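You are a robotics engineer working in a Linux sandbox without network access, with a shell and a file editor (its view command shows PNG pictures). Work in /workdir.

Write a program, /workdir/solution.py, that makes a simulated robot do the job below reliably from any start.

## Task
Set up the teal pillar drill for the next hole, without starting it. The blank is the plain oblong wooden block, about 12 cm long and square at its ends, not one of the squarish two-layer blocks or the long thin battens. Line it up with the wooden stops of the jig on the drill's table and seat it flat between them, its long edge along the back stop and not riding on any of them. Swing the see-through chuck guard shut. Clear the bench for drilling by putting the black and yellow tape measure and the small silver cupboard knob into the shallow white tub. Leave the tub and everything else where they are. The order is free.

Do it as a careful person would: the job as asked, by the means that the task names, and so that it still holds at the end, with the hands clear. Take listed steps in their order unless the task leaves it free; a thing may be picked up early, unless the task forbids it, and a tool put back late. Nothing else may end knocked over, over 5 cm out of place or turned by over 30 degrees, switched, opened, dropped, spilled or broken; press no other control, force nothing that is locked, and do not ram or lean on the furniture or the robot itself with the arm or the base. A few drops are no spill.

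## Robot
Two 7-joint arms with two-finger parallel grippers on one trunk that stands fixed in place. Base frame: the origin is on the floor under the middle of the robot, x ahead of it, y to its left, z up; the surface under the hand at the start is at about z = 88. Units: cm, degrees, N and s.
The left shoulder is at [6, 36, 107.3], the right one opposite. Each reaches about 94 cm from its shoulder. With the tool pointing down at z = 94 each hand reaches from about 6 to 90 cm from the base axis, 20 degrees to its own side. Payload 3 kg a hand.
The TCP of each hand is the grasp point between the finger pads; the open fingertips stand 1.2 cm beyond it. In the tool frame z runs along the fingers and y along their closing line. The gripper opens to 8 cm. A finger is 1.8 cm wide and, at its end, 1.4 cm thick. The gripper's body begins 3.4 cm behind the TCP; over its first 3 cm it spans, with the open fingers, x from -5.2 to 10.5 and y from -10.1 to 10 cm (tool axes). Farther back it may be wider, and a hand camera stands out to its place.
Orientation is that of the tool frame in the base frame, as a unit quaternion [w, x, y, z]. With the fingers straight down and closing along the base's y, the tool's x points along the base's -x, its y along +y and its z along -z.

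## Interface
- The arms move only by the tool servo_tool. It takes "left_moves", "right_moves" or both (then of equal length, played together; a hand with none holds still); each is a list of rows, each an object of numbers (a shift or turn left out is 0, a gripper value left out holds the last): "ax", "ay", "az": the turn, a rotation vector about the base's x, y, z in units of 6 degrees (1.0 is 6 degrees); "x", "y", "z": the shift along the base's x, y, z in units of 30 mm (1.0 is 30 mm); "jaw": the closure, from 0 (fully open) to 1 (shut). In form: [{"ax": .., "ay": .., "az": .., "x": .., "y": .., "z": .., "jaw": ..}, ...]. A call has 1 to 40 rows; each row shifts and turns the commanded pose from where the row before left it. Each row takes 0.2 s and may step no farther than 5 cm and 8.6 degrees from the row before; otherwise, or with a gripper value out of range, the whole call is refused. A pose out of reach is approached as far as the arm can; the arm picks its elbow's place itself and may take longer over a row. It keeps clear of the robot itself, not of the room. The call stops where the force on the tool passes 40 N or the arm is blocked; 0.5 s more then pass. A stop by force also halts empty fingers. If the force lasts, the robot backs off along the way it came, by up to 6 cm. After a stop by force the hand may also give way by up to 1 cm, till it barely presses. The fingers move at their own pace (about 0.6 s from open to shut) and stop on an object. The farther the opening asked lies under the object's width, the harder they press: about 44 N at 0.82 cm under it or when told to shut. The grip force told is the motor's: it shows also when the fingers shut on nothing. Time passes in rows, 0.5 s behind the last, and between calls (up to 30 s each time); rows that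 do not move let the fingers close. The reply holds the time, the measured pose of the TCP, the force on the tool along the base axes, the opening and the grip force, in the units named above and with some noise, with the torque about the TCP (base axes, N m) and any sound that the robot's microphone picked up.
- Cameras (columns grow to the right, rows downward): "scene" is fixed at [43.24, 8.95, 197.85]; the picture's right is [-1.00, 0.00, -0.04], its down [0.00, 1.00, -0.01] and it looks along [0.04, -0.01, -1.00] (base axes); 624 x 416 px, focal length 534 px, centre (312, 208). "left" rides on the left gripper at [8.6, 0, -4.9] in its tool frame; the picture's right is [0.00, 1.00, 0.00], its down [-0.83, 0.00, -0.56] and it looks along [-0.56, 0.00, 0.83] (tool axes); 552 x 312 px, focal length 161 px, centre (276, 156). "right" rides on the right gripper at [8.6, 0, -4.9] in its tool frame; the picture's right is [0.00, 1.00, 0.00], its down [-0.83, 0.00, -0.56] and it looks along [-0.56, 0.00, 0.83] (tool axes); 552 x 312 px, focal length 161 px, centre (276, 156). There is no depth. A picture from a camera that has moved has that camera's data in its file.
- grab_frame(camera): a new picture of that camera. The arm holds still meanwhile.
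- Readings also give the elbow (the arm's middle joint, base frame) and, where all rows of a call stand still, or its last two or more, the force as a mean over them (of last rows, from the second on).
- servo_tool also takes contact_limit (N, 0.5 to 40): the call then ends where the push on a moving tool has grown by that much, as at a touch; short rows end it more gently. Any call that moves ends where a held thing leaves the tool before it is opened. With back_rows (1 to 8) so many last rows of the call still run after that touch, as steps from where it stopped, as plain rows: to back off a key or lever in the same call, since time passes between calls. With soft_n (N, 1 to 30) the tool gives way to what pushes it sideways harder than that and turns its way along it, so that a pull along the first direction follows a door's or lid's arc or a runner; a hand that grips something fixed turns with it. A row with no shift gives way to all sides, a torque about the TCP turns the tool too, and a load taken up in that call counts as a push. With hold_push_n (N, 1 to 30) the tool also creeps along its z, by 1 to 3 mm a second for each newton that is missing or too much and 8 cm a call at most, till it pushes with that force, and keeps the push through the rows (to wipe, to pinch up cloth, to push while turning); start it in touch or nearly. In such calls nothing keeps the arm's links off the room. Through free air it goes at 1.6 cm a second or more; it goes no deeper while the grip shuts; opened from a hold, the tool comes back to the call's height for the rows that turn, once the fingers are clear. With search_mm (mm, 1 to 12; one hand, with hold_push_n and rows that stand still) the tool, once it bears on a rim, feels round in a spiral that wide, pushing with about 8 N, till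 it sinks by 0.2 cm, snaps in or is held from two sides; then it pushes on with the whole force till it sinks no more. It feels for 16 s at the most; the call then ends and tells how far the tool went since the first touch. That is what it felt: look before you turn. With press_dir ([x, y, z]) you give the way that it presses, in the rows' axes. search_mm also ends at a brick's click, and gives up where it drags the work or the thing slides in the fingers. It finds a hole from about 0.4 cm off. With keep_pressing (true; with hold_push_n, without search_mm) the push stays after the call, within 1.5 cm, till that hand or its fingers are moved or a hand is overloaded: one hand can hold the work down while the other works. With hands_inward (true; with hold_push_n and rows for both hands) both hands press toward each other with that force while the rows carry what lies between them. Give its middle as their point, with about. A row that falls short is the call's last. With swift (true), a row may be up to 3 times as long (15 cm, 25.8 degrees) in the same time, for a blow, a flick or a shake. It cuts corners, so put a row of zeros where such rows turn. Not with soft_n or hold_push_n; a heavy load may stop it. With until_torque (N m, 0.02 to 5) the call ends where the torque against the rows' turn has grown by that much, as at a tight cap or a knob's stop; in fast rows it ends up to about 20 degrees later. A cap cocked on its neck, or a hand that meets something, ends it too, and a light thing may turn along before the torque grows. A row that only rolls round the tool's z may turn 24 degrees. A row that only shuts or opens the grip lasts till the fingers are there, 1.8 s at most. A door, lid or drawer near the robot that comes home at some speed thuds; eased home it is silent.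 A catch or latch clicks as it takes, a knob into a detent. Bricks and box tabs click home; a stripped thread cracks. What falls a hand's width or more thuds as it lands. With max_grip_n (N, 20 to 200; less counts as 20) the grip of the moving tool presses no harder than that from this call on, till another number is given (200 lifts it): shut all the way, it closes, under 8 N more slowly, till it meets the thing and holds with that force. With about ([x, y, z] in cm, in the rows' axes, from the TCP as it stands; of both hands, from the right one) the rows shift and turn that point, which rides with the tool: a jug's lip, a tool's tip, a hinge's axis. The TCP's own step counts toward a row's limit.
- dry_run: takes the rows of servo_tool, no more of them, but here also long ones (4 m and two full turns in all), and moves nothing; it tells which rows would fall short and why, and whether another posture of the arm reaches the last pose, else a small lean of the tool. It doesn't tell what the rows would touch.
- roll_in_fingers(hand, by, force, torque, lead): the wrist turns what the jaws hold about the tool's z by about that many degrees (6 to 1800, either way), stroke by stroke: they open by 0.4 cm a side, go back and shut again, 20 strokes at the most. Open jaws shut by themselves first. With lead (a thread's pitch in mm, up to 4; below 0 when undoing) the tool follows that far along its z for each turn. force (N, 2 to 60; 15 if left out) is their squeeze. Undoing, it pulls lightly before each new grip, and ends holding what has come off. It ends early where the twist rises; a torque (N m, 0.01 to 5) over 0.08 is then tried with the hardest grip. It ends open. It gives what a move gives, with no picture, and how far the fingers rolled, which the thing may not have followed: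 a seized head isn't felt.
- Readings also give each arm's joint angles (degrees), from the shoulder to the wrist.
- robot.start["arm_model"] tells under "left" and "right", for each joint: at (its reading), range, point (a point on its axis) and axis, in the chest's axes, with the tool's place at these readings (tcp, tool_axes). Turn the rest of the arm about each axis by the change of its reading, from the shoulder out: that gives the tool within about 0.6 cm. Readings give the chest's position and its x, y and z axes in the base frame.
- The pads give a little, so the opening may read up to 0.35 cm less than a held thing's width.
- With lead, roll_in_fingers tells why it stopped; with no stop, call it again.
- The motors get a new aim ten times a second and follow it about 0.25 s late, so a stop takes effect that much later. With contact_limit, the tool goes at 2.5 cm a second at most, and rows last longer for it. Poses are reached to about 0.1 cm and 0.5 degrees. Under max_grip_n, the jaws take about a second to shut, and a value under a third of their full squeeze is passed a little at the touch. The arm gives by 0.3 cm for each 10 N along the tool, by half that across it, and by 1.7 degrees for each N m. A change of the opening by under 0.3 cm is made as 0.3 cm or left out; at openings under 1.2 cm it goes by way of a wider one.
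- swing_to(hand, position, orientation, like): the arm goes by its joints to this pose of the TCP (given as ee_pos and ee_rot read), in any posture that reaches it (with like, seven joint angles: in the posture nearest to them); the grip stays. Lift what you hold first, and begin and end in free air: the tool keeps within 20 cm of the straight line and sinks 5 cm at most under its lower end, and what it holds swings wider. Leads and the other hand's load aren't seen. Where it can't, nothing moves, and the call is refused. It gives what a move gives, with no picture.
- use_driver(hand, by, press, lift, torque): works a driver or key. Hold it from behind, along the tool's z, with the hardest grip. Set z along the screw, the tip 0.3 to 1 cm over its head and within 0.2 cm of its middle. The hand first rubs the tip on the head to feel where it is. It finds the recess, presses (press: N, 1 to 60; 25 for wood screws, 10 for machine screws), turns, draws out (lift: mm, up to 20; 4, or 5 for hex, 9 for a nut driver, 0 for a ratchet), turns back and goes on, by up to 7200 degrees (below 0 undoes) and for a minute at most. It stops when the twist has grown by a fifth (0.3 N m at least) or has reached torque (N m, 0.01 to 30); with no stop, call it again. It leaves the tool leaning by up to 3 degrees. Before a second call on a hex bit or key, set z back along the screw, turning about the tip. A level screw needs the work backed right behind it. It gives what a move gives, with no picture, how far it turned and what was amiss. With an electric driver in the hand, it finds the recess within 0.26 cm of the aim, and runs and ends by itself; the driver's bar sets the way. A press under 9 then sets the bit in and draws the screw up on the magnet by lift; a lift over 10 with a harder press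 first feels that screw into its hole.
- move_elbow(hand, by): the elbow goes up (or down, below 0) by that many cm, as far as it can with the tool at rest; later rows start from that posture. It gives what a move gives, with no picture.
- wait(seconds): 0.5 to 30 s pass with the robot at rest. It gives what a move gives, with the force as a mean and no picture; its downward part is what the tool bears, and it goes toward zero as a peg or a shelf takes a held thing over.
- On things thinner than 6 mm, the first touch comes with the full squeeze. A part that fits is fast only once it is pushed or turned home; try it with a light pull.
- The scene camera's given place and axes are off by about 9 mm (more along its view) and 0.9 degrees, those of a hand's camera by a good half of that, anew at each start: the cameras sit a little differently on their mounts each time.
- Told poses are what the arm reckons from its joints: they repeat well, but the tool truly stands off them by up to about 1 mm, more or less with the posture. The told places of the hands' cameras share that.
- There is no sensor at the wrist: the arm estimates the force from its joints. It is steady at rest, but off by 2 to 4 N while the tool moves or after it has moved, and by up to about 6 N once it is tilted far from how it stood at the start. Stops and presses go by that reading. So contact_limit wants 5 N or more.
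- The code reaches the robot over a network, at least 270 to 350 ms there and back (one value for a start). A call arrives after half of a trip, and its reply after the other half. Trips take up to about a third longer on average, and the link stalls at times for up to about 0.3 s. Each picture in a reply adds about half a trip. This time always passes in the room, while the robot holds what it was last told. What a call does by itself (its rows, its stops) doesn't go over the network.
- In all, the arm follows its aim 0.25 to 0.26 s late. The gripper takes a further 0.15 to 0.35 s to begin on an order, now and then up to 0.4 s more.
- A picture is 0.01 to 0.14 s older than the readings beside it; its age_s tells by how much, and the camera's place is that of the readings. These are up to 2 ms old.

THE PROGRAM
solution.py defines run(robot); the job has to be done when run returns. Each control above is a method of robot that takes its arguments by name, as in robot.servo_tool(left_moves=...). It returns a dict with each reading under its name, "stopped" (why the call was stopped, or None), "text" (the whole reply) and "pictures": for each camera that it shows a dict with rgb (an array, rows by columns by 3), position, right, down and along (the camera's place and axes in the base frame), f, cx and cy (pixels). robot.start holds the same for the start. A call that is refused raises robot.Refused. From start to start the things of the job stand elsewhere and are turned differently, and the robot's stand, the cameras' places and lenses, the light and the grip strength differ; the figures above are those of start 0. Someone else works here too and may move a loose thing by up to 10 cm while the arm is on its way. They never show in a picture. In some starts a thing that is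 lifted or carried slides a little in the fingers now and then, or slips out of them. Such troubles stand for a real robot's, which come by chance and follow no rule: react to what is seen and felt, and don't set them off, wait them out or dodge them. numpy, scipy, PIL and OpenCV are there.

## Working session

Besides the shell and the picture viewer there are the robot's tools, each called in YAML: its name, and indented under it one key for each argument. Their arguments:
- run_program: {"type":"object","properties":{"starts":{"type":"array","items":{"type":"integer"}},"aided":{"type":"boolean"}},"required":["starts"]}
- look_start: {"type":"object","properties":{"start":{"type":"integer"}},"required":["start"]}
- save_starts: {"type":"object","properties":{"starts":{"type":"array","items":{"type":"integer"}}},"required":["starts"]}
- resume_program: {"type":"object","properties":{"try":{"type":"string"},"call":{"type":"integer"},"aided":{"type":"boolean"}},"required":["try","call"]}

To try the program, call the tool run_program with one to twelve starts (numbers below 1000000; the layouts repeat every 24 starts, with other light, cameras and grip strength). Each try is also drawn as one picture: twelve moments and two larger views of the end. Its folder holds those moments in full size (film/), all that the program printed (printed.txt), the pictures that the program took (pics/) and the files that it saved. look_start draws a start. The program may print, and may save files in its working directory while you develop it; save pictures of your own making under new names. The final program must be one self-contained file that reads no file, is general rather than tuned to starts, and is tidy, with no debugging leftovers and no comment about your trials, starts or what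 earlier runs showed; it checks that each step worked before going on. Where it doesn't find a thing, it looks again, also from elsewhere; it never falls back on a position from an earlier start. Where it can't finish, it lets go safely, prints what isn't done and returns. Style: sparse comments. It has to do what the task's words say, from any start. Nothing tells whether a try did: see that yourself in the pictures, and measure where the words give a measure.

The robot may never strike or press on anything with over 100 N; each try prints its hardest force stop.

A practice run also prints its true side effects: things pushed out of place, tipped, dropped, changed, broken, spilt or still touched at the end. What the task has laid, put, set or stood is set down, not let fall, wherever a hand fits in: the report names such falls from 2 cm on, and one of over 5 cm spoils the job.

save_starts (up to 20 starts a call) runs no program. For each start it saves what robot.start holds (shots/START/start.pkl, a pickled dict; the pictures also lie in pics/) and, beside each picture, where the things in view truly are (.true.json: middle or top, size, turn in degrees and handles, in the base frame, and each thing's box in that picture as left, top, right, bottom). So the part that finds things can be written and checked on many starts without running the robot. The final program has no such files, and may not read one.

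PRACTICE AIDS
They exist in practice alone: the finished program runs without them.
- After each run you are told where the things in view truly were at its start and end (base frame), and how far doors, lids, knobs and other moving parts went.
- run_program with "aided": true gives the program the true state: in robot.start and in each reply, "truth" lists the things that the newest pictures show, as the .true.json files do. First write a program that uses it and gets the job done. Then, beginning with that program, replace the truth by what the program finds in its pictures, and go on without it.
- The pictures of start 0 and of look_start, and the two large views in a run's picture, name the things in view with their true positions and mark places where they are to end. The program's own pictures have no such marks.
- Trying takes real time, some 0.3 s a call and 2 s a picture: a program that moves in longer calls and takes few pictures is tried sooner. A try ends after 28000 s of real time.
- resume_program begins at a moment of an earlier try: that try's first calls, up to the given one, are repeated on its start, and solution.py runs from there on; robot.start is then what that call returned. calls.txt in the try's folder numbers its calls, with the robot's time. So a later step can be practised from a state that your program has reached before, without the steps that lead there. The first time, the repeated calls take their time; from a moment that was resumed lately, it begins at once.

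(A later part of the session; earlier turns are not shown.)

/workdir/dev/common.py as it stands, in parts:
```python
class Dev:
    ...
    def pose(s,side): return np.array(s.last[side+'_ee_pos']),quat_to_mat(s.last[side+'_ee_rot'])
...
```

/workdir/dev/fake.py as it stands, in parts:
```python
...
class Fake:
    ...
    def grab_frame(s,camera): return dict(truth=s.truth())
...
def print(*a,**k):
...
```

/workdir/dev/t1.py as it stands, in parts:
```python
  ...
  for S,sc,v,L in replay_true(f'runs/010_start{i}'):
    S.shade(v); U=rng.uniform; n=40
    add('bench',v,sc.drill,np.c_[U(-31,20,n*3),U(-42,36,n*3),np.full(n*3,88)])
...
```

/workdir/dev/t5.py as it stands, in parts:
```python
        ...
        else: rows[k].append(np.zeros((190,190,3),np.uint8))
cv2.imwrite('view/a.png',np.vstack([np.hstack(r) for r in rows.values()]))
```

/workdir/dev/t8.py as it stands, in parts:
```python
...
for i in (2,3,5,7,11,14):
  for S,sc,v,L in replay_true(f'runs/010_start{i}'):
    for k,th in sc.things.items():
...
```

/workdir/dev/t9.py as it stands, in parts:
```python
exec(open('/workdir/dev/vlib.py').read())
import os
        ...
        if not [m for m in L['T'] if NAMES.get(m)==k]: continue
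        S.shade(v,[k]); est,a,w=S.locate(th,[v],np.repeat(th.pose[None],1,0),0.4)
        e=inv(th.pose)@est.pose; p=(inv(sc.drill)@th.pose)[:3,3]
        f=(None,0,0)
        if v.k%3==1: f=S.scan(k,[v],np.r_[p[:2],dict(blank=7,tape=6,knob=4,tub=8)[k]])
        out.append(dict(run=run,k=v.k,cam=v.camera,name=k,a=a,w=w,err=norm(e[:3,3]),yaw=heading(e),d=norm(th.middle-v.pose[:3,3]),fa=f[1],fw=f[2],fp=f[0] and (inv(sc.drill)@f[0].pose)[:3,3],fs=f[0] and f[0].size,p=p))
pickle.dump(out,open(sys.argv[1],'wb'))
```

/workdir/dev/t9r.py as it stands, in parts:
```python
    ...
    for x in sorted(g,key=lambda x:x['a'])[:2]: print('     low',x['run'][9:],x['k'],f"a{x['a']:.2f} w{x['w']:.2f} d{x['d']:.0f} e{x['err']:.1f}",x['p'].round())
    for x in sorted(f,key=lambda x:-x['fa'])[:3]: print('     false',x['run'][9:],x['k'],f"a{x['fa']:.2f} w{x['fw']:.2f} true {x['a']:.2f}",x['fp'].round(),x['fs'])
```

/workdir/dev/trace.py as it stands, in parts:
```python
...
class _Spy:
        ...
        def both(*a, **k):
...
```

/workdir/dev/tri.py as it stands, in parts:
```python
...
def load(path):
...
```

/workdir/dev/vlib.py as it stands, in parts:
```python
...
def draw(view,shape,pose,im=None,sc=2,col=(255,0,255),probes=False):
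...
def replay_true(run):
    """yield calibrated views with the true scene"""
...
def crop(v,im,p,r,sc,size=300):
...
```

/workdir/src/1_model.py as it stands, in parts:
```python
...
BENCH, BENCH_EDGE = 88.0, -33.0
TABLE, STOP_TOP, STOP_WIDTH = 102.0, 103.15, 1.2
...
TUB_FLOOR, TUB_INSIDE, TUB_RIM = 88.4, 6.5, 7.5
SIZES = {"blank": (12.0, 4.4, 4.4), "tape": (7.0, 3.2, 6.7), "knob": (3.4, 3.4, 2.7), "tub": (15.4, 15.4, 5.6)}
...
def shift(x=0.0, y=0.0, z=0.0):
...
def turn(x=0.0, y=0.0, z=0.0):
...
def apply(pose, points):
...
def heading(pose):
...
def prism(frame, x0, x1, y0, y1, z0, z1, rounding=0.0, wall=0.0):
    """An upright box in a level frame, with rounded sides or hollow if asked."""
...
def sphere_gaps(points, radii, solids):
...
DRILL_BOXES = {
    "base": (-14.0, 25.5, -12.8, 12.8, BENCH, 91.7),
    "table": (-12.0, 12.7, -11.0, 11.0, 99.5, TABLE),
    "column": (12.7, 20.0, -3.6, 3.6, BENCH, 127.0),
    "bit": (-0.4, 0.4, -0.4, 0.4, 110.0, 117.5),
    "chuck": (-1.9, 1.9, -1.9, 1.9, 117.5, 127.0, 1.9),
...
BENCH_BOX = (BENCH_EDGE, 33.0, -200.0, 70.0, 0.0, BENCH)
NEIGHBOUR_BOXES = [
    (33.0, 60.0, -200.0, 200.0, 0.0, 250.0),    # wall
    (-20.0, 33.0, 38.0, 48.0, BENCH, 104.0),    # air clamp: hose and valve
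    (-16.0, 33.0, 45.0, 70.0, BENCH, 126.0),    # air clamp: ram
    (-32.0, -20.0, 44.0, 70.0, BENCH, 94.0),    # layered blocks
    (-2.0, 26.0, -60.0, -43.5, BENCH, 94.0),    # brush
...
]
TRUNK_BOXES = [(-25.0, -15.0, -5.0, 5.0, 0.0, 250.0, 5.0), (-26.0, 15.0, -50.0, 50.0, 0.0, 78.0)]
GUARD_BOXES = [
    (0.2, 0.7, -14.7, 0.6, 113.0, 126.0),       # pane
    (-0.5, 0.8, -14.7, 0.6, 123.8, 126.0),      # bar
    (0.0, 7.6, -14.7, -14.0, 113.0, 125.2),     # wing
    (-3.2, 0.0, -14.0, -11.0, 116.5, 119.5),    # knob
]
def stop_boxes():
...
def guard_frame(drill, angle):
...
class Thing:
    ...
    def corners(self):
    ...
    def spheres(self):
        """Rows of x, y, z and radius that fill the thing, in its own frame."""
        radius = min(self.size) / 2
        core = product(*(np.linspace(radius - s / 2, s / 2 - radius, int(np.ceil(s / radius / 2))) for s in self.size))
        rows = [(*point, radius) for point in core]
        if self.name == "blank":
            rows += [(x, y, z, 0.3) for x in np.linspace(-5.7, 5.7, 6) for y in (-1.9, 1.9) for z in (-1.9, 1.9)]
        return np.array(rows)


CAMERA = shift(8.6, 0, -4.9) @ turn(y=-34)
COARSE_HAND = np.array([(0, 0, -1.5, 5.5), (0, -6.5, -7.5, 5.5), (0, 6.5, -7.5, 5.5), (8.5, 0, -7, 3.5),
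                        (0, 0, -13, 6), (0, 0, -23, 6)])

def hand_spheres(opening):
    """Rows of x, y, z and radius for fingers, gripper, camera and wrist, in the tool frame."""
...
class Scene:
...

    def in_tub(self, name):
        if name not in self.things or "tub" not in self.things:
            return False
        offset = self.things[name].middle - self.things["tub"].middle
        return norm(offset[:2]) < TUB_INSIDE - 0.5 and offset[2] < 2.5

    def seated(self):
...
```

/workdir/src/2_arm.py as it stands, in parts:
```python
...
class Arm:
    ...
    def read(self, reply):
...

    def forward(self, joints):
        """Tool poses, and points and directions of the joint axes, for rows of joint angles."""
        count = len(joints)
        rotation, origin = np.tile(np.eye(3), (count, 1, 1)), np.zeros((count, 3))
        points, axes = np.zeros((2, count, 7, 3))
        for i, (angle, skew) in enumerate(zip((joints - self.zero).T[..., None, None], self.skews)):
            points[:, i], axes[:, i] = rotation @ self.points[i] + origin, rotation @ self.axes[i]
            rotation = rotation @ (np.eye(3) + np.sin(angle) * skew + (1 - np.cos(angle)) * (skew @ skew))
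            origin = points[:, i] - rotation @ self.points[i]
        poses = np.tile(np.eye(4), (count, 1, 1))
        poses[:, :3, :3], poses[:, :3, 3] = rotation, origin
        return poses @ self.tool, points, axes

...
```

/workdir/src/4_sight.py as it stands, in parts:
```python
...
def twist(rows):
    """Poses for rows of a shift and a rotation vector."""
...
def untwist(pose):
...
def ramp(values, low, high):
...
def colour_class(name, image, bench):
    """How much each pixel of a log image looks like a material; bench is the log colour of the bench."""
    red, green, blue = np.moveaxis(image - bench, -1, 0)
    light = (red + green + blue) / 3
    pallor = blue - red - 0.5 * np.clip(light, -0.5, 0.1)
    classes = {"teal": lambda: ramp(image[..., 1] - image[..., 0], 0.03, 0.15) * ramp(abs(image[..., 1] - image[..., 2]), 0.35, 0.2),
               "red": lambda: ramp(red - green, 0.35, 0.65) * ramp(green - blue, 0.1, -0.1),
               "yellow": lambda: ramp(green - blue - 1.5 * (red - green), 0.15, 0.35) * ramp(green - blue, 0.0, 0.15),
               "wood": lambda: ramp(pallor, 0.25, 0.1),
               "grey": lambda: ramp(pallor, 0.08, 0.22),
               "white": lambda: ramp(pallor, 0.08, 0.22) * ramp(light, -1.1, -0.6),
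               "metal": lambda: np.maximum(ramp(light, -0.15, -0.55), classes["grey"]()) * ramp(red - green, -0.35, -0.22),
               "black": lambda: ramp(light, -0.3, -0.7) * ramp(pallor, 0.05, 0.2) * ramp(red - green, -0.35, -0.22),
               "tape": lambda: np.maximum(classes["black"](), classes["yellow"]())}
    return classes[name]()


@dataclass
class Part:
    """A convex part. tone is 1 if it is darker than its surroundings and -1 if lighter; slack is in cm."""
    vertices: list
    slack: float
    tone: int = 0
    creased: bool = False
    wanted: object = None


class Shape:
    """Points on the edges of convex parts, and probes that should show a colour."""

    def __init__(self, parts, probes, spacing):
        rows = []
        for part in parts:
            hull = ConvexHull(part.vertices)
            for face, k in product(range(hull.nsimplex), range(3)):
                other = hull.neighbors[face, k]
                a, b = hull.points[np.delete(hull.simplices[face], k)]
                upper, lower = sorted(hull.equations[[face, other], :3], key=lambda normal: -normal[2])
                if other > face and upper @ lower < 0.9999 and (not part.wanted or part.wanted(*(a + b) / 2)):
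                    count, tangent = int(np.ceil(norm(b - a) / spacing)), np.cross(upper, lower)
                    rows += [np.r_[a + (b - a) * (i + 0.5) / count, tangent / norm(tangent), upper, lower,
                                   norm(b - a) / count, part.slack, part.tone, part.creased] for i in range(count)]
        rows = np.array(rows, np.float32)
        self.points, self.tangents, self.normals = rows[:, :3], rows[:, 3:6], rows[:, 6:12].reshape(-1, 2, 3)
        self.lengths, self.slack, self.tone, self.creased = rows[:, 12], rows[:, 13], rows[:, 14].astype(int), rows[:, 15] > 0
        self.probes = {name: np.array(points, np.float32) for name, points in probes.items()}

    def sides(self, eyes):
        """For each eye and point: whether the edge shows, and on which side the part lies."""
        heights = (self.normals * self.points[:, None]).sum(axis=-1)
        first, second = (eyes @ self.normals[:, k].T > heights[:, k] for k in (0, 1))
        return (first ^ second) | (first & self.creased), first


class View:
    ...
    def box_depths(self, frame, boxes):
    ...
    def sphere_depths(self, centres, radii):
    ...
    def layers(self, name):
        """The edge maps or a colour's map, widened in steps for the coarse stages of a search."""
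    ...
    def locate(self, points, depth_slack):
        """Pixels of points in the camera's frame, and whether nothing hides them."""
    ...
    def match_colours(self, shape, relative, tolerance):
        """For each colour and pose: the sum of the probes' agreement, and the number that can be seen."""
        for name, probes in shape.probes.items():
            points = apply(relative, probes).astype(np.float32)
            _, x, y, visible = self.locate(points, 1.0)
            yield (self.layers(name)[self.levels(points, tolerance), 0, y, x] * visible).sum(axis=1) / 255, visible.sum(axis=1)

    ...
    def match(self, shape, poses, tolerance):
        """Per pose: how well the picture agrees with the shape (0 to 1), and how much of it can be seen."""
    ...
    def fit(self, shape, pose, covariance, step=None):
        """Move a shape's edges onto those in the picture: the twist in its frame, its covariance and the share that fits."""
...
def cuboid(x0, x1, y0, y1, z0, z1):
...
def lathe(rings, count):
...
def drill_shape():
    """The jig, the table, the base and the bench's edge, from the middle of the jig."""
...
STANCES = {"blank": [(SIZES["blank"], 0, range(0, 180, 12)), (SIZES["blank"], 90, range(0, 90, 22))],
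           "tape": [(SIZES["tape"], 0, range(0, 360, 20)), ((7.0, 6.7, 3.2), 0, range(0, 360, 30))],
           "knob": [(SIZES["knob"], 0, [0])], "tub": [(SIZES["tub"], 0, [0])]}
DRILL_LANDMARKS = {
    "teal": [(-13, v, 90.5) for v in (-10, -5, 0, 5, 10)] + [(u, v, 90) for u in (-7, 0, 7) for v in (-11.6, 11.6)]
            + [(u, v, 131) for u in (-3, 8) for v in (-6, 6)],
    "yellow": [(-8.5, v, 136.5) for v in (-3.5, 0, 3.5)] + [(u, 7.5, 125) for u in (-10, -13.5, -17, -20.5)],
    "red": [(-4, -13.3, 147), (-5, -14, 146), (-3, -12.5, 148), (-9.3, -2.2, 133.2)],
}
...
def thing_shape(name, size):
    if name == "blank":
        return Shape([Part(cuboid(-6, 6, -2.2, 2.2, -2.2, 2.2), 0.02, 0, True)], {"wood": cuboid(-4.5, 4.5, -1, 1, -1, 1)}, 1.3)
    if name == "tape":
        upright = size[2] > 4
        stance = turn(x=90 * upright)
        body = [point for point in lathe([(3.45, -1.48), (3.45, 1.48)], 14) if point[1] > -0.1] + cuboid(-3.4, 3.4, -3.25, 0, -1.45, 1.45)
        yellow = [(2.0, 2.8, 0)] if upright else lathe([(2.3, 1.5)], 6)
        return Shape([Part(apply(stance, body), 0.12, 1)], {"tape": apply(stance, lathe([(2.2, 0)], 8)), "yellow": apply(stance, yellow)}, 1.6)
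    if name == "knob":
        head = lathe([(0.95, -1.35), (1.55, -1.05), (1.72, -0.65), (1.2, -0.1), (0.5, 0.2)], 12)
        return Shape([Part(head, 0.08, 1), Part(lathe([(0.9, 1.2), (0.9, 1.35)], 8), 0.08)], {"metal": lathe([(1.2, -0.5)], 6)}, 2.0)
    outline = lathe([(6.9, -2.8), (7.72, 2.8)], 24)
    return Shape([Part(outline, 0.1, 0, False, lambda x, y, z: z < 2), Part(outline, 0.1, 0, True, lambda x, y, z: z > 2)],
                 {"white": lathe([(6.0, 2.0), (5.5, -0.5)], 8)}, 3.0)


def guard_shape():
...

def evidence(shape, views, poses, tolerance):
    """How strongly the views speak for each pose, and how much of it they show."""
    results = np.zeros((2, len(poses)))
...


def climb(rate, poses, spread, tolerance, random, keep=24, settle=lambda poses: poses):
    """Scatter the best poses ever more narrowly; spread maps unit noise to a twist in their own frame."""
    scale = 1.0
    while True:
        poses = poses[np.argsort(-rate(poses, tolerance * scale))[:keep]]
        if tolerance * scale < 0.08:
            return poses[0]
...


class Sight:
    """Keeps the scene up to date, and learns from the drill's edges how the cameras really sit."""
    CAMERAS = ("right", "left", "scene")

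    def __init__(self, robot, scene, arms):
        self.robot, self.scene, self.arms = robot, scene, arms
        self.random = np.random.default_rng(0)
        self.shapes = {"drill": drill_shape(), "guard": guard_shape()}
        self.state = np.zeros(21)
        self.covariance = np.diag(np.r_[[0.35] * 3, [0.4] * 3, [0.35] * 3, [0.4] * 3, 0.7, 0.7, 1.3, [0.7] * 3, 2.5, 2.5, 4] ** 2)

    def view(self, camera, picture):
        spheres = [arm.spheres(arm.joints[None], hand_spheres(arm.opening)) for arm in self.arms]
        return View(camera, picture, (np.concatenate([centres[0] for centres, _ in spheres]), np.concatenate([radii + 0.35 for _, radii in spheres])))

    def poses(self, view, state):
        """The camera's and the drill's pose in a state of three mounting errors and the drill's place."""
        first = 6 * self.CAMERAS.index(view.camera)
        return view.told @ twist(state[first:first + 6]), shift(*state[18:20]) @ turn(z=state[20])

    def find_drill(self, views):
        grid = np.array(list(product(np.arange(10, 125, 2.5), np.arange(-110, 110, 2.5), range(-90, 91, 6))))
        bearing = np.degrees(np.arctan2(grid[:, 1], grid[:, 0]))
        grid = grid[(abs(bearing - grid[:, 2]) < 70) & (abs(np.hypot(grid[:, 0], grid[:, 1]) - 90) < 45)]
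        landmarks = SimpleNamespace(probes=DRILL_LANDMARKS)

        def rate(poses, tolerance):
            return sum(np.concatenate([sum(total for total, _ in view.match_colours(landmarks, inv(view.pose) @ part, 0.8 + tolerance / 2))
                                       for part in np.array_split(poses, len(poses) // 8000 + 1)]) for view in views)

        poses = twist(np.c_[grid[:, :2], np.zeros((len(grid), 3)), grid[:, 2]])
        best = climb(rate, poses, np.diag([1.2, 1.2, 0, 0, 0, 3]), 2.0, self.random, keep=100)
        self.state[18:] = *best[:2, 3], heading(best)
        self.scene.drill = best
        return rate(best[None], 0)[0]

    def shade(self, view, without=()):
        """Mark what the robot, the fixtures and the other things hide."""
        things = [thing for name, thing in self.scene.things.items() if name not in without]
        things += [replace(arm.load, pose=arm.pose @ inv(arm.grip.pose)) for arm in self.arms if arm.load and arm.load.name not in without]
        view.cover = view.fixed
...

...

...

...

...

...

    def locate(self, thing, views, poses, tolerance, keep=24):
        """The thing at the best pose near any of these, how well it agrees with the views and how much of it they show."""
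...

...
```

```bash
cd /workdir && cat > dev/t7.py <<'EOF'
exec(open('/workdir/dev/vlib.py').read())
ims=[]; name=sys.argv[1]
for i,ks in eval(sys.argv[2]):
  for S,sc,v,L in replay_true(f'runs/010_start{i}'):
    if (v.k,v.camera=='scene') not in ks: continue
    th=sc.things[name]; S.shade(v,[name]); sh=thing_shape(name,th.size); est,a,w=S.locate(th,[v],th.pose[None],0.4)
    cols=[(t[0].round(1),c[0]) for t,c in v.match_colours(sh,(inv(v.pose)@est.pose)[None],0)]
    print(i,v.k,v.camera,round(a,2),round(w,2),cols, np.exp(v.bench).round())
    r={'tub':10,'blank':8,'tape':5.5,'knob':3}[name]
    im=draw(v,sh,est.pose,sc=4,probes=True); col=[crop(v,im,th.middle,r,4,250)]
    for nm in sh.probes:
        m=cv2.resize(v.layers(nm)[0,0],None,fx=4,fy=4,interpolation=cv2.INTER_NEAREST); col.append(crop(v,np.dstack([m]*3),th.middle,r,4,250))
    m=cv2.resize(v.layers('edges')[0,16:].max(0),None,fx=4,fy=4,interpolation=cv2.INTER_NEAREST); col.append(crop(v,np.dstack([m]*3),th.middle,r,4,250))
    ims.append(np.vstack(col))
cv2.imwrite('view/a.png',np.hstack(ims))
EOF
OMP_NUM_THREADS=1 python dev/t7.py tape "[(11,[(11,1),(1,1)]),(14,[(5,0),(1,1)]),(5,[(14,0)]),(3,[(1,1)])]"
```

```text
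11 1 scene 0.34 0.81 [(np.float64(7.8), np.int64(8)), (np.float64(1.0), np.int64(1))] [210. 170. 118.]
11 11 scene 0.14 0.81 [(np.float64(7.6), np.int64(8)), (np.float64(1.0), np.int64(1))] [208. 169. 118.]
14 1 scene 0.32 0.81 [(np.float64(7.9), np.int64(8)), (np.float64(1.0), np.int64(1))] [214. 199. 163.]
14 5 left 0.12 0.73 [(np.float64(5.3), np.int64(8)), (np.float64(0.0), np.int64(1))] [220. 176. 126.]
5 14 right 0.13 0.86 [(np.float64(2.0), np.int64(8)), (np.float64(1.0), np.int64(1))] [266. 254. 214.]
3 1 scene 0.31 0.8 [(np.float64(8.0), np.int64(8)), (np.float64(1.0), np.int64(1))] [180. 149. 104.]
```

View /workdir/view/a.png

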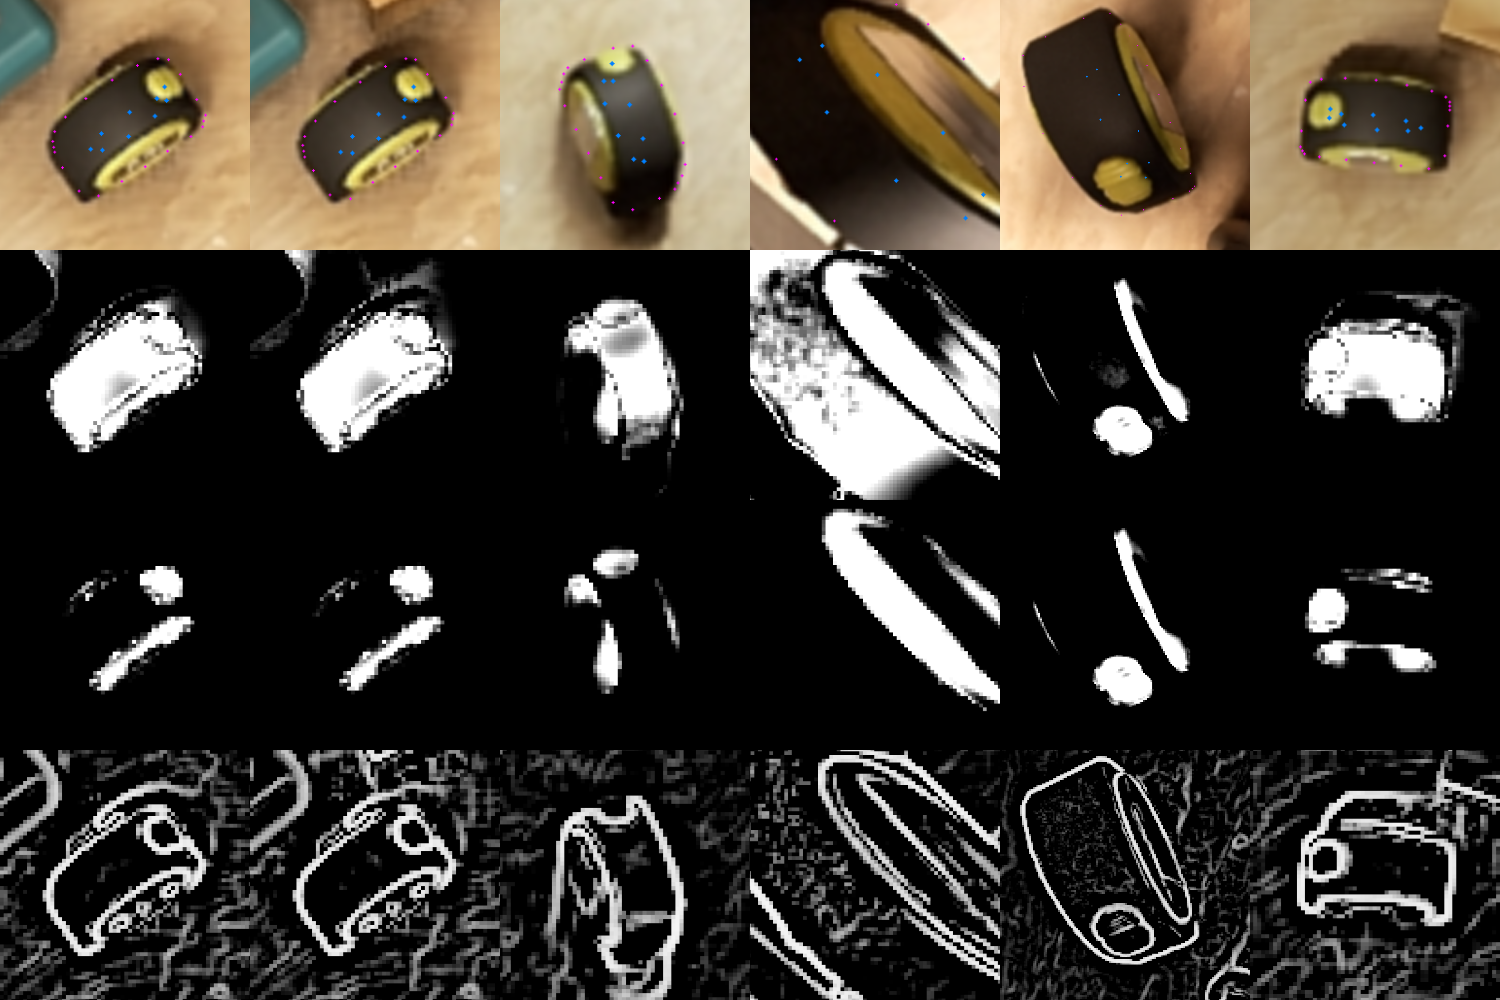

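```bash
cd /workdir && python - <<'EOF'
p='/workdir/src/4_sight.py'; s=open(p).read()
s=s.replace('''               "black": lambda: ramp(light, -0.3, -0.7) * ramp(pallor, 0.05, 0.2) * ramp(red - green, -0.35, -0.22),
''','''               "black": lambda: ramp(light, -0.3, -0.7) * ramp(np.maximum(pallor, -0.35 * light - 0.25), 0.05, 0.2) * ramp(red - green, -0.35, -0.22),
''')
s=s.replace('''    """Points on the edges of convex parts, and probes that should show a colour."""
''','''    """Points on the edges of convex parts, and probes that should show a colour; a probe may add the way it faces."""
''')
s=s.replace('''            points = apply(relative, probes).astype(np.float32)
            _, x, y, visible = self.locate(points, 1.0)
            yield''','''            points = apply(relative, probes[:, :3]).astype(np.float32)
            _, x, y, visible = self.locate(points, 1.0)
            if probes.shape[1] > 3:
                visible &= (probes[:, 3:] @ relative[:, :3, :3].transpose(0, 2, 1) * points).sum(axis=-1) < -0.35 * norm(points, axis=-1)
            yield''')
s=s.replace("landmarks = SimpleNamespace(probes=DRILL_LANDMARKS)","landmarks = SimpleNamespace(probes={name: np.array(points) for name, points in DRILL_LANDMARKS.items()})")
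a=s.index('    if name == "tape":\n        upright'); b=s.index('    outline = lathe([(6.9')
s=s[:a]+'''    if name == "tape":
        stance = turn(x=90 * (size == SIZES[name]))[:3, :3].T
        body = [point for point in lathe([(3.45, -1.48), (3.45, 1.48)], 14) if point[1] > -0.1] + cuboid(-3.4, 3.4, -3.25, 0, -1.45, 1.45)
        spots = [(2.0, 2.8, z) for z in (-0.3, 0.3)] + lathe([(2.4, -1.5), (2.4, 1.5)], 4)
        facing = [(0.6, 0.8, 0)] * 2 + [(0, 0, -1)] * 4 + [(0, 0, 1)] * 4
        return Shape([Part(body @ stance, 0.12, 1)], {"tape": lathe([(2.2, 0)], 8) @ stance, "yellow": np.c_[spots @ stance, facing @ stance]}, 1.6)
    if name == "knob":
        stance = np.eye(4) if size == SIZES[name] else shift(z=-0.25) @ turn(y=112)
        head = lathe([(0.95, -1.35), (1.55, -1.05), (1.72, -0.65), (1.2, -0.1), (0.5, 0.2)], 12)
        head, foot, spots = (apply(stance, points) for points in (head, lathe([(0.9, 1.2), (0.9, 1.35)], 8), lathe([(1.2, -0.6)], 6)))
        return Shape([Part(head, 0.08, 1), Part(foot, 0.08)], {"metal": spots}, 2.0)
'''+s[b:]
s=s.replace('''           "knob": [(SIZES["knob"], 0, [0])], "tub"''','''           "knob": [(SIZES["knob"], 0, [0]), ((3.2, 3.4, 3.2), 0, range(0, 360, 30))], "tub"''')
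a=s.index('def evidence'); b=s.index('def climb')
s=s[:a]+'''@dataclass
class Sighting:
    """A thing's place, how well the pictures agree with it, how much of it they show, and the merit of both."""
    thing: Thing
    agreement: float
    weight: float
    merit: float


def evidence(shape, views, poses, tolerance):
    """Agreement, weight and merit for each pose."""
    support, weight = np.zeros((2, len(poses)))
    for view, i in product(views, range(0, len(poses), 4000)):
        agreement, share = view.match(shape, poses[i:i + 4000], tolerance)
        support[i:i + 4000] += share * agreement
        weight[i:i + 4000] += share
    return support / (weight + 1e-6), weight, support / (weight + 0.35)


def levelled(thing):
    """The thing's pose with its nearest face down."""
    if abs(thing.pose[2, 0]) > 0.7 and thing.name == "blank":
        return shift(*thing.middle) @ turn(z=heading(thing.pose @ turn(z=90))) @ turn(y=90)
    return shift(*thing.middle) @ turn(z=heading(thing.pose))


'''+s[b:]
s=s.replace('''        if tolerance * scale < 0.08:''','''        if tolerance * scale < 0.06:''')
a=s.index('class Sight:')
s=s[:a]+'''class Sight:
    """Keeps the scene up to date, and learns from the drill's edges how the cameras really sit."""
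    CAMERAS = ("right", "left", "scene")
    DOUBTS = np.r_[[0.35] * 3, [0.4] * 3, [0.35] * 3, [0.4] * 3, 0.7, 0.7, 1.3, [0.7] * 3, 2.5, 2.5, 4]
    CONVINCING = {"tub": 0.27, "blank": 0.33, "tape": 0.27, "knob": 0.33}

    def __init__(self, robot, scene, arms):
        self.robot, self.scene, self.arms = robot, scene, arms
        self.random = np.random.default_rng(0)
        self.shapes = {"drill": drill_shape(), "guard": guard_shape()}
        self.state, self.covariance = np.zeros(21), np.diag(self.DOUBTS ** 2)

    def view(self, camera, picture=None):
        picture = picture or self.robot.grab_frame(camera=camera)["pictures"][camera]
        centres, radii = zip(*(arm.spheres(arm.joints[None], hand_spheres(arm.opening)) for arm in self.arms))
        return View(camera, picture, (np.concatenate(centres, axis=1)[0], np.concatenate(radii) + 0.35))

    def poses(self, view, state):
        """The camera's and the drill's pose in a state of three mounting errors and the drill's place."""
        first = 6 * self.CAMERAS.index(view.camera)
        return view.told @ twist(state[first:first + 6]), shift(*state[18:20]) @ turn(z=state[20])

    def find_drill(self, pictures):
        """Place the drill by its colours, then by its edges; tells whether it was found."""
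        views = [self.view(camera, pictures.get(camera)) for camera in self.CAMERAS[::-1]]
        grid = np.array(list(product(np.arange(10, 125, 2.5), np.arange(-110, 110, 2.5), range(-90, 91, 6))))
        bearing = np.degrees(np.arctan2(grid[:, 1], grid[:, 0]))
        grid = grid[(abs(bearing - grid[:, 2]) < 70) & (abs(np.hypot(grid[:, 0], grid[:, 1]) - 90) < 45)]
        landmarks = SimpleNamespace(probes={name: np.array(points) for name, points in DRILL_LANDMARKS.items()})

        def rate(poses, tolerance):
            return np.concatenate([sum(total for view in views for total, _ in view.match_colours(landmarks, inv(view.pose) @ part, 0.8 + tolerance / 2))
                                   for part in np.array_split(poses, len(poses) // 8000 + 1)])

        poses = twist(np.c_[grid[:, :2], np.zeros((len(grid), 3)), grid[:, 2]])
        best = climb(rate, poses, np.diag([1.2, 1.2, 0, 0, 0, 3]), 2.0, self.random, keep=100)
        self.report = rate(best[None], 0)[0]
        if rate(best[None], 0)[0] < 18:
            return False
        self.state[18:] = *best[:2, 3], heading(best)
        self.scene.drill = best
        self.recalibrate(views)
        return True

    def shade(self, views, without=()):
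        """Mark what the robot, the fixtures and the other things hide."""
        things = [*self.scene.things.values(), *(arm.held() for arm in self.arms if arm.load)]
        for view in views:
            depths = [view.fixed]
            for thing in things:
                if thing.name == "tub" and "tub" not in without:
                    depths.append(view.sphere_depths(apply(thing.pose, lathe([(7.4, 2.2), (7.3, 1.0), (7.2, -0.6)], 36)), [0.8] * 108))
                elif thing.name not in without:
                    depths.append(view.box_depths(thing.pose, [np.outer(thing.size, [-0.53, 0.53]).ravel()]))
            if "guard" not in without:
                depths.append(view.box_depths(guard_frame(self.scene.drill, self.scene.guard), GUARD_BOXES))
            view.cover = np.min(depths, axis=0)

    def prepare(self, view):
        view.pose, drill = self.poses(view, self.state)
        body = view.sphere_depths(*view.robot)
        view.fixed = np.minimum(body, cv2.dilate(view.box_depths(drill, [BENCH_BOX, *DRILL_BOXES.values(), *stop_boxes()]), np.ones((3, 3))))
        self.shade([view])
        spots = apply(inv(view.pose) @ drill, list(product(np.arange(-31, 20, 2), np.arange(-60, 38, 2), [BENCH])))
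        _, x, y, visible = view.locate(spots, 1.0)
        visible &= view.rgb[y, x, 1] < 235
        if visible.sum() > 20:
            view.bench = np.median(view.image[y[visible], x[visible]], axis=0)

    def calibrate(self, view):
        """Kalman update of the mounting errors and the drill's place from one picture; tells whether it fitted."""
        self.prepare(view)
        anchor = shift(z=TABLE)
        shape, pose = self.shapes["drill"], self.scene.drill @ anchor

        def apparent(state):
            camera, drill = self.poses(view, state)
            return untwist(inv(pose) @ view.pose @ inv(camera) @ drill @ anchor)

        slopes = np.transpose([apparent(self.state + step) for step in 0.01 * np.eye(21)]) / 0.01
        before = slopes @ self.covariance @ slopes.T + np.diag([0.05] * 3 + [0.08] * 3) ** 2
        spread, step = np.linalg.cholesky(before), np.zeros(6)
        doubt = np.sqrt(np.diag(before)[:3].max())
        if doubt > 0.15:
            guesses = pose @ twist(self.random.normal(size=(int(1500 * max(doubt, 1)), 6)) @ spread.T * 1.2)
            best = climb(lambda poses, tolerance: evidence(shape, [view], poses, tolerance)[2], guesses, spread * 0.4, doubt * 0.6, self.random, 40)
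            step = untwist(inv(pose) @ best)
        step, after, share = view.fit(shape, pose, before, step)
        view.report = share, step @ inv(before) @ step, step, np.sqrt(np.diag(after))
        if share < 0.7 or step @ inv(before) @ step > 30:
            return False
        gain = self.covariance @ slopes.T @ inv(before)
        self.state += gain @ step
        self.covariance -= gain @ (before - after) @ gain.T
        self.scene.shift_to(self.poses(view, self.state)[1])
        self.prepare(view)
        return True

    def recalibrate(self, views):
        """Start afresh from these views, the clearest first."""
        self.state[:18], self.covariance, self.first_views = 0, np.diag(self.DOUBTS ** 2), views
        for view in [view for view in views if not self.calibrate(view)]:
            self.calibrate(view)

    def settle(self, thing, poses):
        """The poses, let down onto the bench, the drill's base, its table or the stops."""
        feet = np.array(list(product(np.linspace(-0.5, 0.5, 7), (-0.5, 0, 0.5), (-0.5, 0.5)))) * thing.size
        if thing.name != "blank":
            feet = np.array([[0, 0, -thing.size[2] / 2]])
        u, v, z = np.moveaxis(apply(inv(self.scene.drill) @ poses, feet), -1, 0)
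        ground = np.full(z.shape, BENCH)
        if thing.name != "tub":
            for x0, x1, y0, y1, _, top in (DRILL_BOXES["base"], DRILL_BOXES["table"], *stop_boxes()):
                ground[(abs(u - (x0 + x1) / 2) < (x1 - x0) / 2 - 0.25) & (abs(v - (y0 + y1) / 2) < (y1 - y0) / 2 - 0.25)] = top
            ground[self.scene.over_tub(poses[:, :3, 3])] = TUB_FLOOR
        poses = poses.copy()
        poses[:, 2, 3] += (ground - z).max(axis=1)
        return poses

    def locate(self, thing, views, poses, tolerance, keep=24, leaning=0):
        """The best place near any of these poses. A thing that has a pose stays there unless the pictures move it."""
        shape = thing_shape(thing.name, thing.size)
        turning = 0 if thing.name == "tub" or thing.size == SIZES["knob"] else 9
        spread = block_diag(*[poses[0, :3, :3].T] * 2) * [1, 1, 0, leaning, leaning, turning] * tolerance * 0.6

        def rate(poses, tolerance):
            merit = evidence(shape, views, poses, tolerance)[2]
            if thing.pose is None:
                return merit
            return merit - 0.025 * norm(apply(poses, thing.corners()) - apply(thing.pose, thing.corners()), axis=-1).mean(axis=1)

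        best = climb(rate, self.settle(thing, poses), spread, tolerance, self.random, keep, lambda poses: self.settle(thing, poses))
        return Sighting(replace(thing, pose=best), *(value[0] for value in evidence(shape, views, best[None], 0.16)))

    def scan(self, name, views, avoid=None):
        """Look for a thing all over the bench, in each way that it can lie."""
        spots = np.array(list(product(np.arange(BENCH_EDGE + 0.5, 24), np.arange(-62, 38), [BENCH + 1])))
        if name != "tub":
            clutter = [prism(np.eye(4), *box) for box in (*NEIGHBOUR_BOXES, *BOLT_BOXES * (name == "knob"), (9, 33, -14, 14, 0, 200))]
            spots = spots[(sphere_gaps(spots, 0, clutter) > 0) | self.scene.over_tub(apply(self.scene.drill, spots))]
        if avoid is not None: spots = spots[norm(spots[:, :2] - avoid[:2], axis=1) > avoid[2]]
        spots = apply(self.scene.drill, spots)
        tops = self.settle(Thing(name, None, SIZES[name]), twist(np.c_[spots, 0 * spots]))[:, :3, 3]
        spots = spots[np.any([view.locate(apply(inv(view.pose), tops), 6.0)[3] for view in views], axis=0)]
        sightings = []
        for rank, (size, stance, yaws) in enumerate(STANCES[name] if len(spots) else []):
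            poses = twist(np.c_[spots, 0 * spots])[:, None] @ [turn(z=yaw) @ turn(y=stance) for yaw in yaws]
            sighting = self.locate(Thing(name, None, size), views, poses.reshape(-1, 4, 4), 0.7, keep=400)
            sightings.append(replace(sighting, merit=sighting.merit - 0.04 * rank))
        return sightings

    def follow(self, name, views):
        """Bring one thing up to date; tells whether it was seen."""
        self.shade(views, [name])
        thing, enough, near = self.scene.things.get(name), self.CONVINCING[name], None
        if thing:
            poses = [levelled(thing)]
            if name == "blank" and norm(thing.middle - apply(self.scene.drill, [(0, 0, TABLE + 2)])) < 3:
                poses.append(self.scene.drill @ turn(z=90 * np.sign((inv(self.scene.drill) @ thing.pose)[1, 0])))
            near = self.locate(replace(thing, pose=poses[0]), views, np.array(poses), 0.6)
            if near.weight < 0.25:
                return False
        best = near
        if not near or near.agreement < 0.55:
            for rival in self.scan(name, views):
                if rival.merit > max(enough, best.merit + 0.04 if best else 0):
                    best = rival
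        if name == "blank" and best and best.agreement < 0.7:
            rival = self.locate(best.thing, views, np.array([best.thing.pose] * 24), 1.2, leaning=9)
            best = rival if rival.merit > max(enough, best.merit + 0.06) else best
        self.reports[name] = near, best
        if best and best.agreement > 0.3:
            self.scene.things[name], self.scene.last_seen[name] = best.thing, best.thing.middle
            return True
        if near and near.weight > 0.45:
            del self.scene.things[name]
        return False

    def follow_guard(self, views):
        self.shade(views, ["guard"])
        angles = np.r_[self.scene.guard, np.arange(0, 101)]
        agreement, weight, _ = evidence(self.shapes["guard"], views, np.array([guard_frame(self.scene.drill, angle) for angle in angles]), 0.16)
        merit = (agreement - 0.2) * weight / (weight + 0.35) - 0.001 * abs(angles - self.scene.guard)
        self.reports["guard"] = angles[merit.argmax()], merit.max(), merit[0], weight[0]
        if merit.max() > merit[0] + 0.04:
            self.scene.guard = angles[merit.argmax()]

    def look(self, *cameras):
        """Take pictures and bring the scene up to date; tells which things were seen."""
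        views = [self.view(camera) for camera in cameras]
        self.reports = {}
        for view in views:
            self.calibrate(view)
        self.follow_guard(views)
        held = [arm.load.name for arm in self.arms if arm.load]
        return {name for name in self.CONVINCING if name not in held and self.follow(name, views)}

    def blank_in_hand(self, arm):
        """The tool's pose in the frame of the blank that it holds, which can slide and pivot between the pads."""
        view = self.view(arm.side)
        self.calibrate(view)
        self.shade([view], ["blank"])
        shape, pose = thing_shape("blank", SIZES["blank"]), arm.held().pose
        axes, pivot = arm.grip.pose[:3, :3], arm.grip.pose[:3, 3]
        spread = np.block([[axes, np.radians(np.cross(pivot, axes.T).T)], [0 * axes, axes]]) * [0.8, 0.25, 0.8, 0.6, 5, 0.6]
        guesses = pose @ twist(self.random.normal(size=(1500, 6)) @ spread.T * self.random.uniform(0, 1.6, (1500, 1)))
        best = climb(lambda poses, tolerance: evidence(shape, [view], poses, tolerance)[2], guesses, spread * 0.4, 0.35, self.random, 40)
        step, _, share = view.fit(shape, pose, spread @ spread.T, untwist(inv(pose) @ best))
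        self.reports = {"hand": (share, step)}
        return inv(twist(step)) @ arm.grip.pose if share > 0.6 else arm.grip.pose


'''
open(p,'w').write(s)

p='/workdir/src/1_model.py'; s=open(p).read()
s=s.replace('''TRUNK_BOXES =''','''BOLT_BOXES = [(-13.0, -8.5, 7.5, 12.5, BENCH, 93.0), (-13.0, -8.5, -12.5, -7.5, BENCH, 93.0)]
TRUNK_BOXES =''')
s=s.replace('''    return np.array(rows)




class Scene''','''    return np.array(rows)


class Scene''')
s=s.replace('''    def in_tub(self, name):
        if name not in self.things or "tub" not in self.things:
            return False
        offset = self.things[name].middle - self.things["tub"].middle
        return norm(offset[:2]) < TUB_INSIDE - 0.5 and offset[2] < 2.5
''','''    def shift_to(self, drill):
        """Correct the drill's place, and with it all that was seen beside it."""
        for thing in self.things.values():
            thing.pose = drill @ inv(self.drill) @ thing.pose
        self.drill = drill

    def over_tub(self, points):
        middle = self.things["tub"].middle if "tub" in self.things else np.full(3, np.inf)
        return norm((points - middle)[..., :2], axis=-1) < TUB_INSIDE

    def in_tub(self, name):
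        return name in self.things and self.over_tub(self.things[name].middle)
''')
open(p,'w').write(s)
p='/workdir/src/2_arm.py'; s=open(p).read()
s=s.replace('''    def forward(self, joints):''','''    def held(self):
        return replace(self.load, pose=self.pose @ inv(self.grip.pose))

    def forward(self, joints):''')
open(p,'w').write(s)
EOF
sed -i 's/S\.shade(v,/S.shade([v],/g; s/S\.shade(v)/S.shade([v])/g' dev/*.py
python - <<'EOF'
p='/workdir/dev/t9.py'; s=open(p).read()
s=s.replace("est,a,w=S.locate(th,[v],np.repeat(th.pose[None],1,0),0.4)","r=S.locate(th,[v],th.pose[None],0.6); est,a,w,m=r.thing,r.agreement,r.weight,r.merit")
s=s.replace("f=S.scan(k,[v],np.r_[p[:2],dict(blank=7,tape=6,knob=4,tub=8)[k]])","\n            fs=S.scan(k,[v],np.r_[p[:2],dict(blank=9,tape=7,knob=4,tub=10)[k]])\n            if fs: r=max(fs,key=lambda r:r.merit); f=(r.thing,r.merit,r.weight)").replace("a=a,w=w,","a=a,w=w,m=m,")
open(p,'w').write(s)
p='/workdir/dev/t9r.py'; s=open(p).read()
s=s.replace("'err',","'merit',np.percentile([x['m'] for x in g if x['w']>.6],[0,10,50]),'err',").replace("true {x['a']:.2f}","true {x['m']:.2f}")
open(p,'w').write(s)
EOF
export OMP_NUM_THREADS=1; time (python dev/t9.py /tmp/a.pkl runs/010_start{2,3,5} & python dev/t9.py /tmp/b.pkl runs/010_start{7,11,14}; wait); python dev/t9r.py /tmp/a.pkl /tmp/b.pkl
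```

```text
blank scene 14 a [0.65 0.65 0.72 0.77 0.83] merit [0.46 0.47 0.54] err [0.08 0.21 0.23] yaw [0.39 0.77 0.95] false [0.36 0.41 0.42]
     low start5 21 a0.65 w0.87 d112 e0.1 [  0.   0. 104.]
     low start2 1 a0.65 w0.88 d116 e0.1 [-14. -23.  90.]
     false start3 1 a0.42 w0.90 true 0.55 [-31. -34.  90.] (12.0, 4.4, 4.4)
     false start11 1 a0.40 w0.90 true 0.59 [11. 15. 90.] (12.0, 4.4, 4.4)
     false start7 1 a0.37 w0.91 true 0.60 [-31. -31.  90.] (12.0, 4.4, 4.4)
blank hand 81 a [0.47 0.58 0.73 0.8  0.89] merit [0.33 0.44 0.57] err [0.12 0.23 0.39] yaw [0.31 1.22 2.67] false [0.33 0.44 0.48]
     low start3 0 a0.47 w0.85 d62 e0.1 [-27. -20.  90.]
     low start2 0 a0.50 w0.84 d79 e0.3 [-14. -23.  90.]
     false start2 40 a0.48 w0.38 true 0.32 [  6.   6. 105.] (12.0, 4.4, 4.4)
     false start5 13 a0.47 w0.81 true 0.60 [  3. -30.  94.] (12.0, 4.4, 4.4)
     false start11 10 a0.46 w0.80 true 0.64 [-17. -31.  94.] (12.0, 4.4, 4.4)
tape scene 21 a [0.17 0.17 0.4  0.57 0.68] merit [0.15 0.28 0.41] err [0.2  0.27 0.33] yaw [1.77 3.51 4.68] false [0.17 0.27 0.27]
     low start5 6 a0.17 w0.46 d117 e0.2 [-23.  -9.  91.]
     low start5 16 a0.17 w0.32 d117 e0.2 [-23.  -9.  91.]
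     false start14 1 a0.27 w0.41 true 0.39 [-10.  11.  95.] (7.0, 3.2, 6.7)
     false start3 1 a0.26 w0.41 true 0.40 [  1.  -5. 105.] (7.0, 3.2, 6.7)
     false start11 1 a0.25 w0.45 true 0.48 [ -2.   9. 105.] (7.0, 3.2, 6.7)
tape hand 86 a [0.24 0.32 0.48 0.64 0.84] merit [0.16 0.29 0.45] err [0.17 0.35 0.59] yaw [ 1.25  4.04 15.03] false [0.2  0.25 0.29]
     low start2 0 a0.24 w0.77 d79 e0.1 [-20.  -6.  91.]
     low start2 25 a0.30 w0.36 d11 e0.3 [-20.  -6.  91.]
     false start14 7 a0.29 w0.86 true 0.13 [-35.  22.  91.] (7.0, 3.2, 6.7)
     false start3 7 a0.28 w0.30 true 0.38 [-22. -17.  91.] (7.0, 3.2, 6.7)
     false start2 28 a0.26 w0.74 true 0.29 [-34. -25.  91.] (7.0, 3.2, 6.7)
knob scene 23 a [0.47 0.56 0.63 0.72 0.87] merit [0.31 0.39 0.49] err [0.09 0.18 0.38] yaw [0. 0. 0.] false [0.32 0.34 0.37]
     low start2 21 a0.47 w0.65 d123 e0.2 [-24.   1.  89.]
     low start2 6 a0.56 w0.41 d123 e0.1 [-24.   1.  89.]
     false start14 16 a0.37 w0.47 true 0.49 [-20. -10.  90.] (3.2, 3.4, 3.2)
     false start14 1 a0.34 w0.74 true 0.48 [ -1.  -6. 104.] (3.2, 3.4, 3.2)
     false start5 16 a0.33 w0.56 true 0.10 [ -0.  -7. 105.] (3.2, 3.4, 3.2)
knob hand 65 a [0.44 0.47 0.55 0.63 0.79] merit [0.3  0.35 0.44] err [0.14 0.24 0.47] yaw [0. 0. 0.] false [0.31 0.37 0.42]
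     low start5 16 a0.44 w0.39 d12 e0.5 [-28. -27.  89.]
     low start2 27 a0.46 w0.31 d35 e0.1 [-24.   1.  89.]
     false start2 22 a0.42 w0.81 true 0.00 [-34. -13.  90.] (3.2, 3.4, 3.2)
     false start14 7 a0.40 w0.79 true 0.55 [-34.  23.  89.] (3.4, 3.4, 2.7)
     false start14 16 a0.38 w0.80 true 0.00 [-34.  30.  90.] (3.2, 3.4, 3.2)
tub scene 24 a [0.71 0.75 0.81 0.85 0.93] merit [0.49 0.53 0.61] err [0.14 0.21 0.33] yaw [0. 0. 0.] false [0.16 0.18 0.21]
     low start7 6 a0.71 w0.85 d114 e0.1 [-16. -41.  91.]
     low start3 21 a0.75 w0.64 d123 e0.1 [  6. -33.  91.]
     false start3 1 a0.21 w0.40 true 0.67 [-7. -5. 91.] (15.4, 15.4, 5.6)
     false start2 16 a0.17 w0.89 true 0.61 [-33. -33.  91.] (15.4, 15.4, 5.6)
     false start2 1 a0.17 w0.63 true 0.59 [-32. -16.  91.] (15.4, 15.4, 5.6)
tub hand 68 a [0.29 0.6  0.73 0.8  0.89] merit [0.4  0.47 0.53] err [0.14 0.32 0.58] yaw [0. 0. 0.] false [0.17 0.22 0.27]
     low start11 21 a0.29 w0.52 d12 e0.3 [  3. -37.  91.]
     low start7 16 a0.42 w0.55 d52 e0.1 [-16. -41.  91.]
     false start7 16 a0.27 w0.74 true 0.25 [-10. -52.  91.] (15.4, 15.4, 5.6)
     false start5 16 a0.25 w0.44 true 0.00 [-33. -29.  91.] (15.4, 15.4, 5.6)
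     false start2 40 a0.25 w0.46 true 0.51 [ 8. 17. 91.] (15.4, 15.4, 5.6)
real	1m28.380s
user	2m48.981s
sys	0m2.303s
```

```bash
cd /workdir && sed -i 's/est,a,w=S.locate(th,\[v\],th.pose\[None\],0.4)/r=S.locate(th,[v],th.pose[None],0.6); est,a,w=r.thing,r.agreement,r.weight/' dev/t7.py && sed -i "s/cols=\[(t\[0\].round(1),c\[0\])/cols=[(float(t[0].round(1)),int(c[0]))/" dev/t7.py && OMP_NUM_THREADS=1 python dev/t7.py tape "[(5,[(6,1),(16,1),(1,1)]),(2,[(25,0),(28,0)])]"
```

```text
5 1 scene 0.22 0.74 [(6.1, 8), (0.6, 2)] [226. 197. 153.]Traceback (most recent call last):
  File "/workdir/dev/t7.py", line 10, in <module>
    im=draw(v,sh,est.pose,sc=4,probes=True); col=[crop(v,im,th.middle,r,4,250)]
  File "<string>", line 10, in draw
  File "/workdir/src/1_model.py", line 51, in apply
    return np.asarray(points, float) @ np.swapaxes(pose[..., :3, :3], -1, -2) + pose[..., None, :3, 3]
           ~~~~~~~~~~~~~~~~~~~~~~~~~~^~~~~~~~~~~~~~~~~~~~~~~~~~~~~~~~~~~~~~~~
ValueError: matmul: Input operand 1 has a mismatch in its core dimension 0, with gufunc signature (n?,k),(k,m?)->(n?,m?) (size 3 is different from 6)
```

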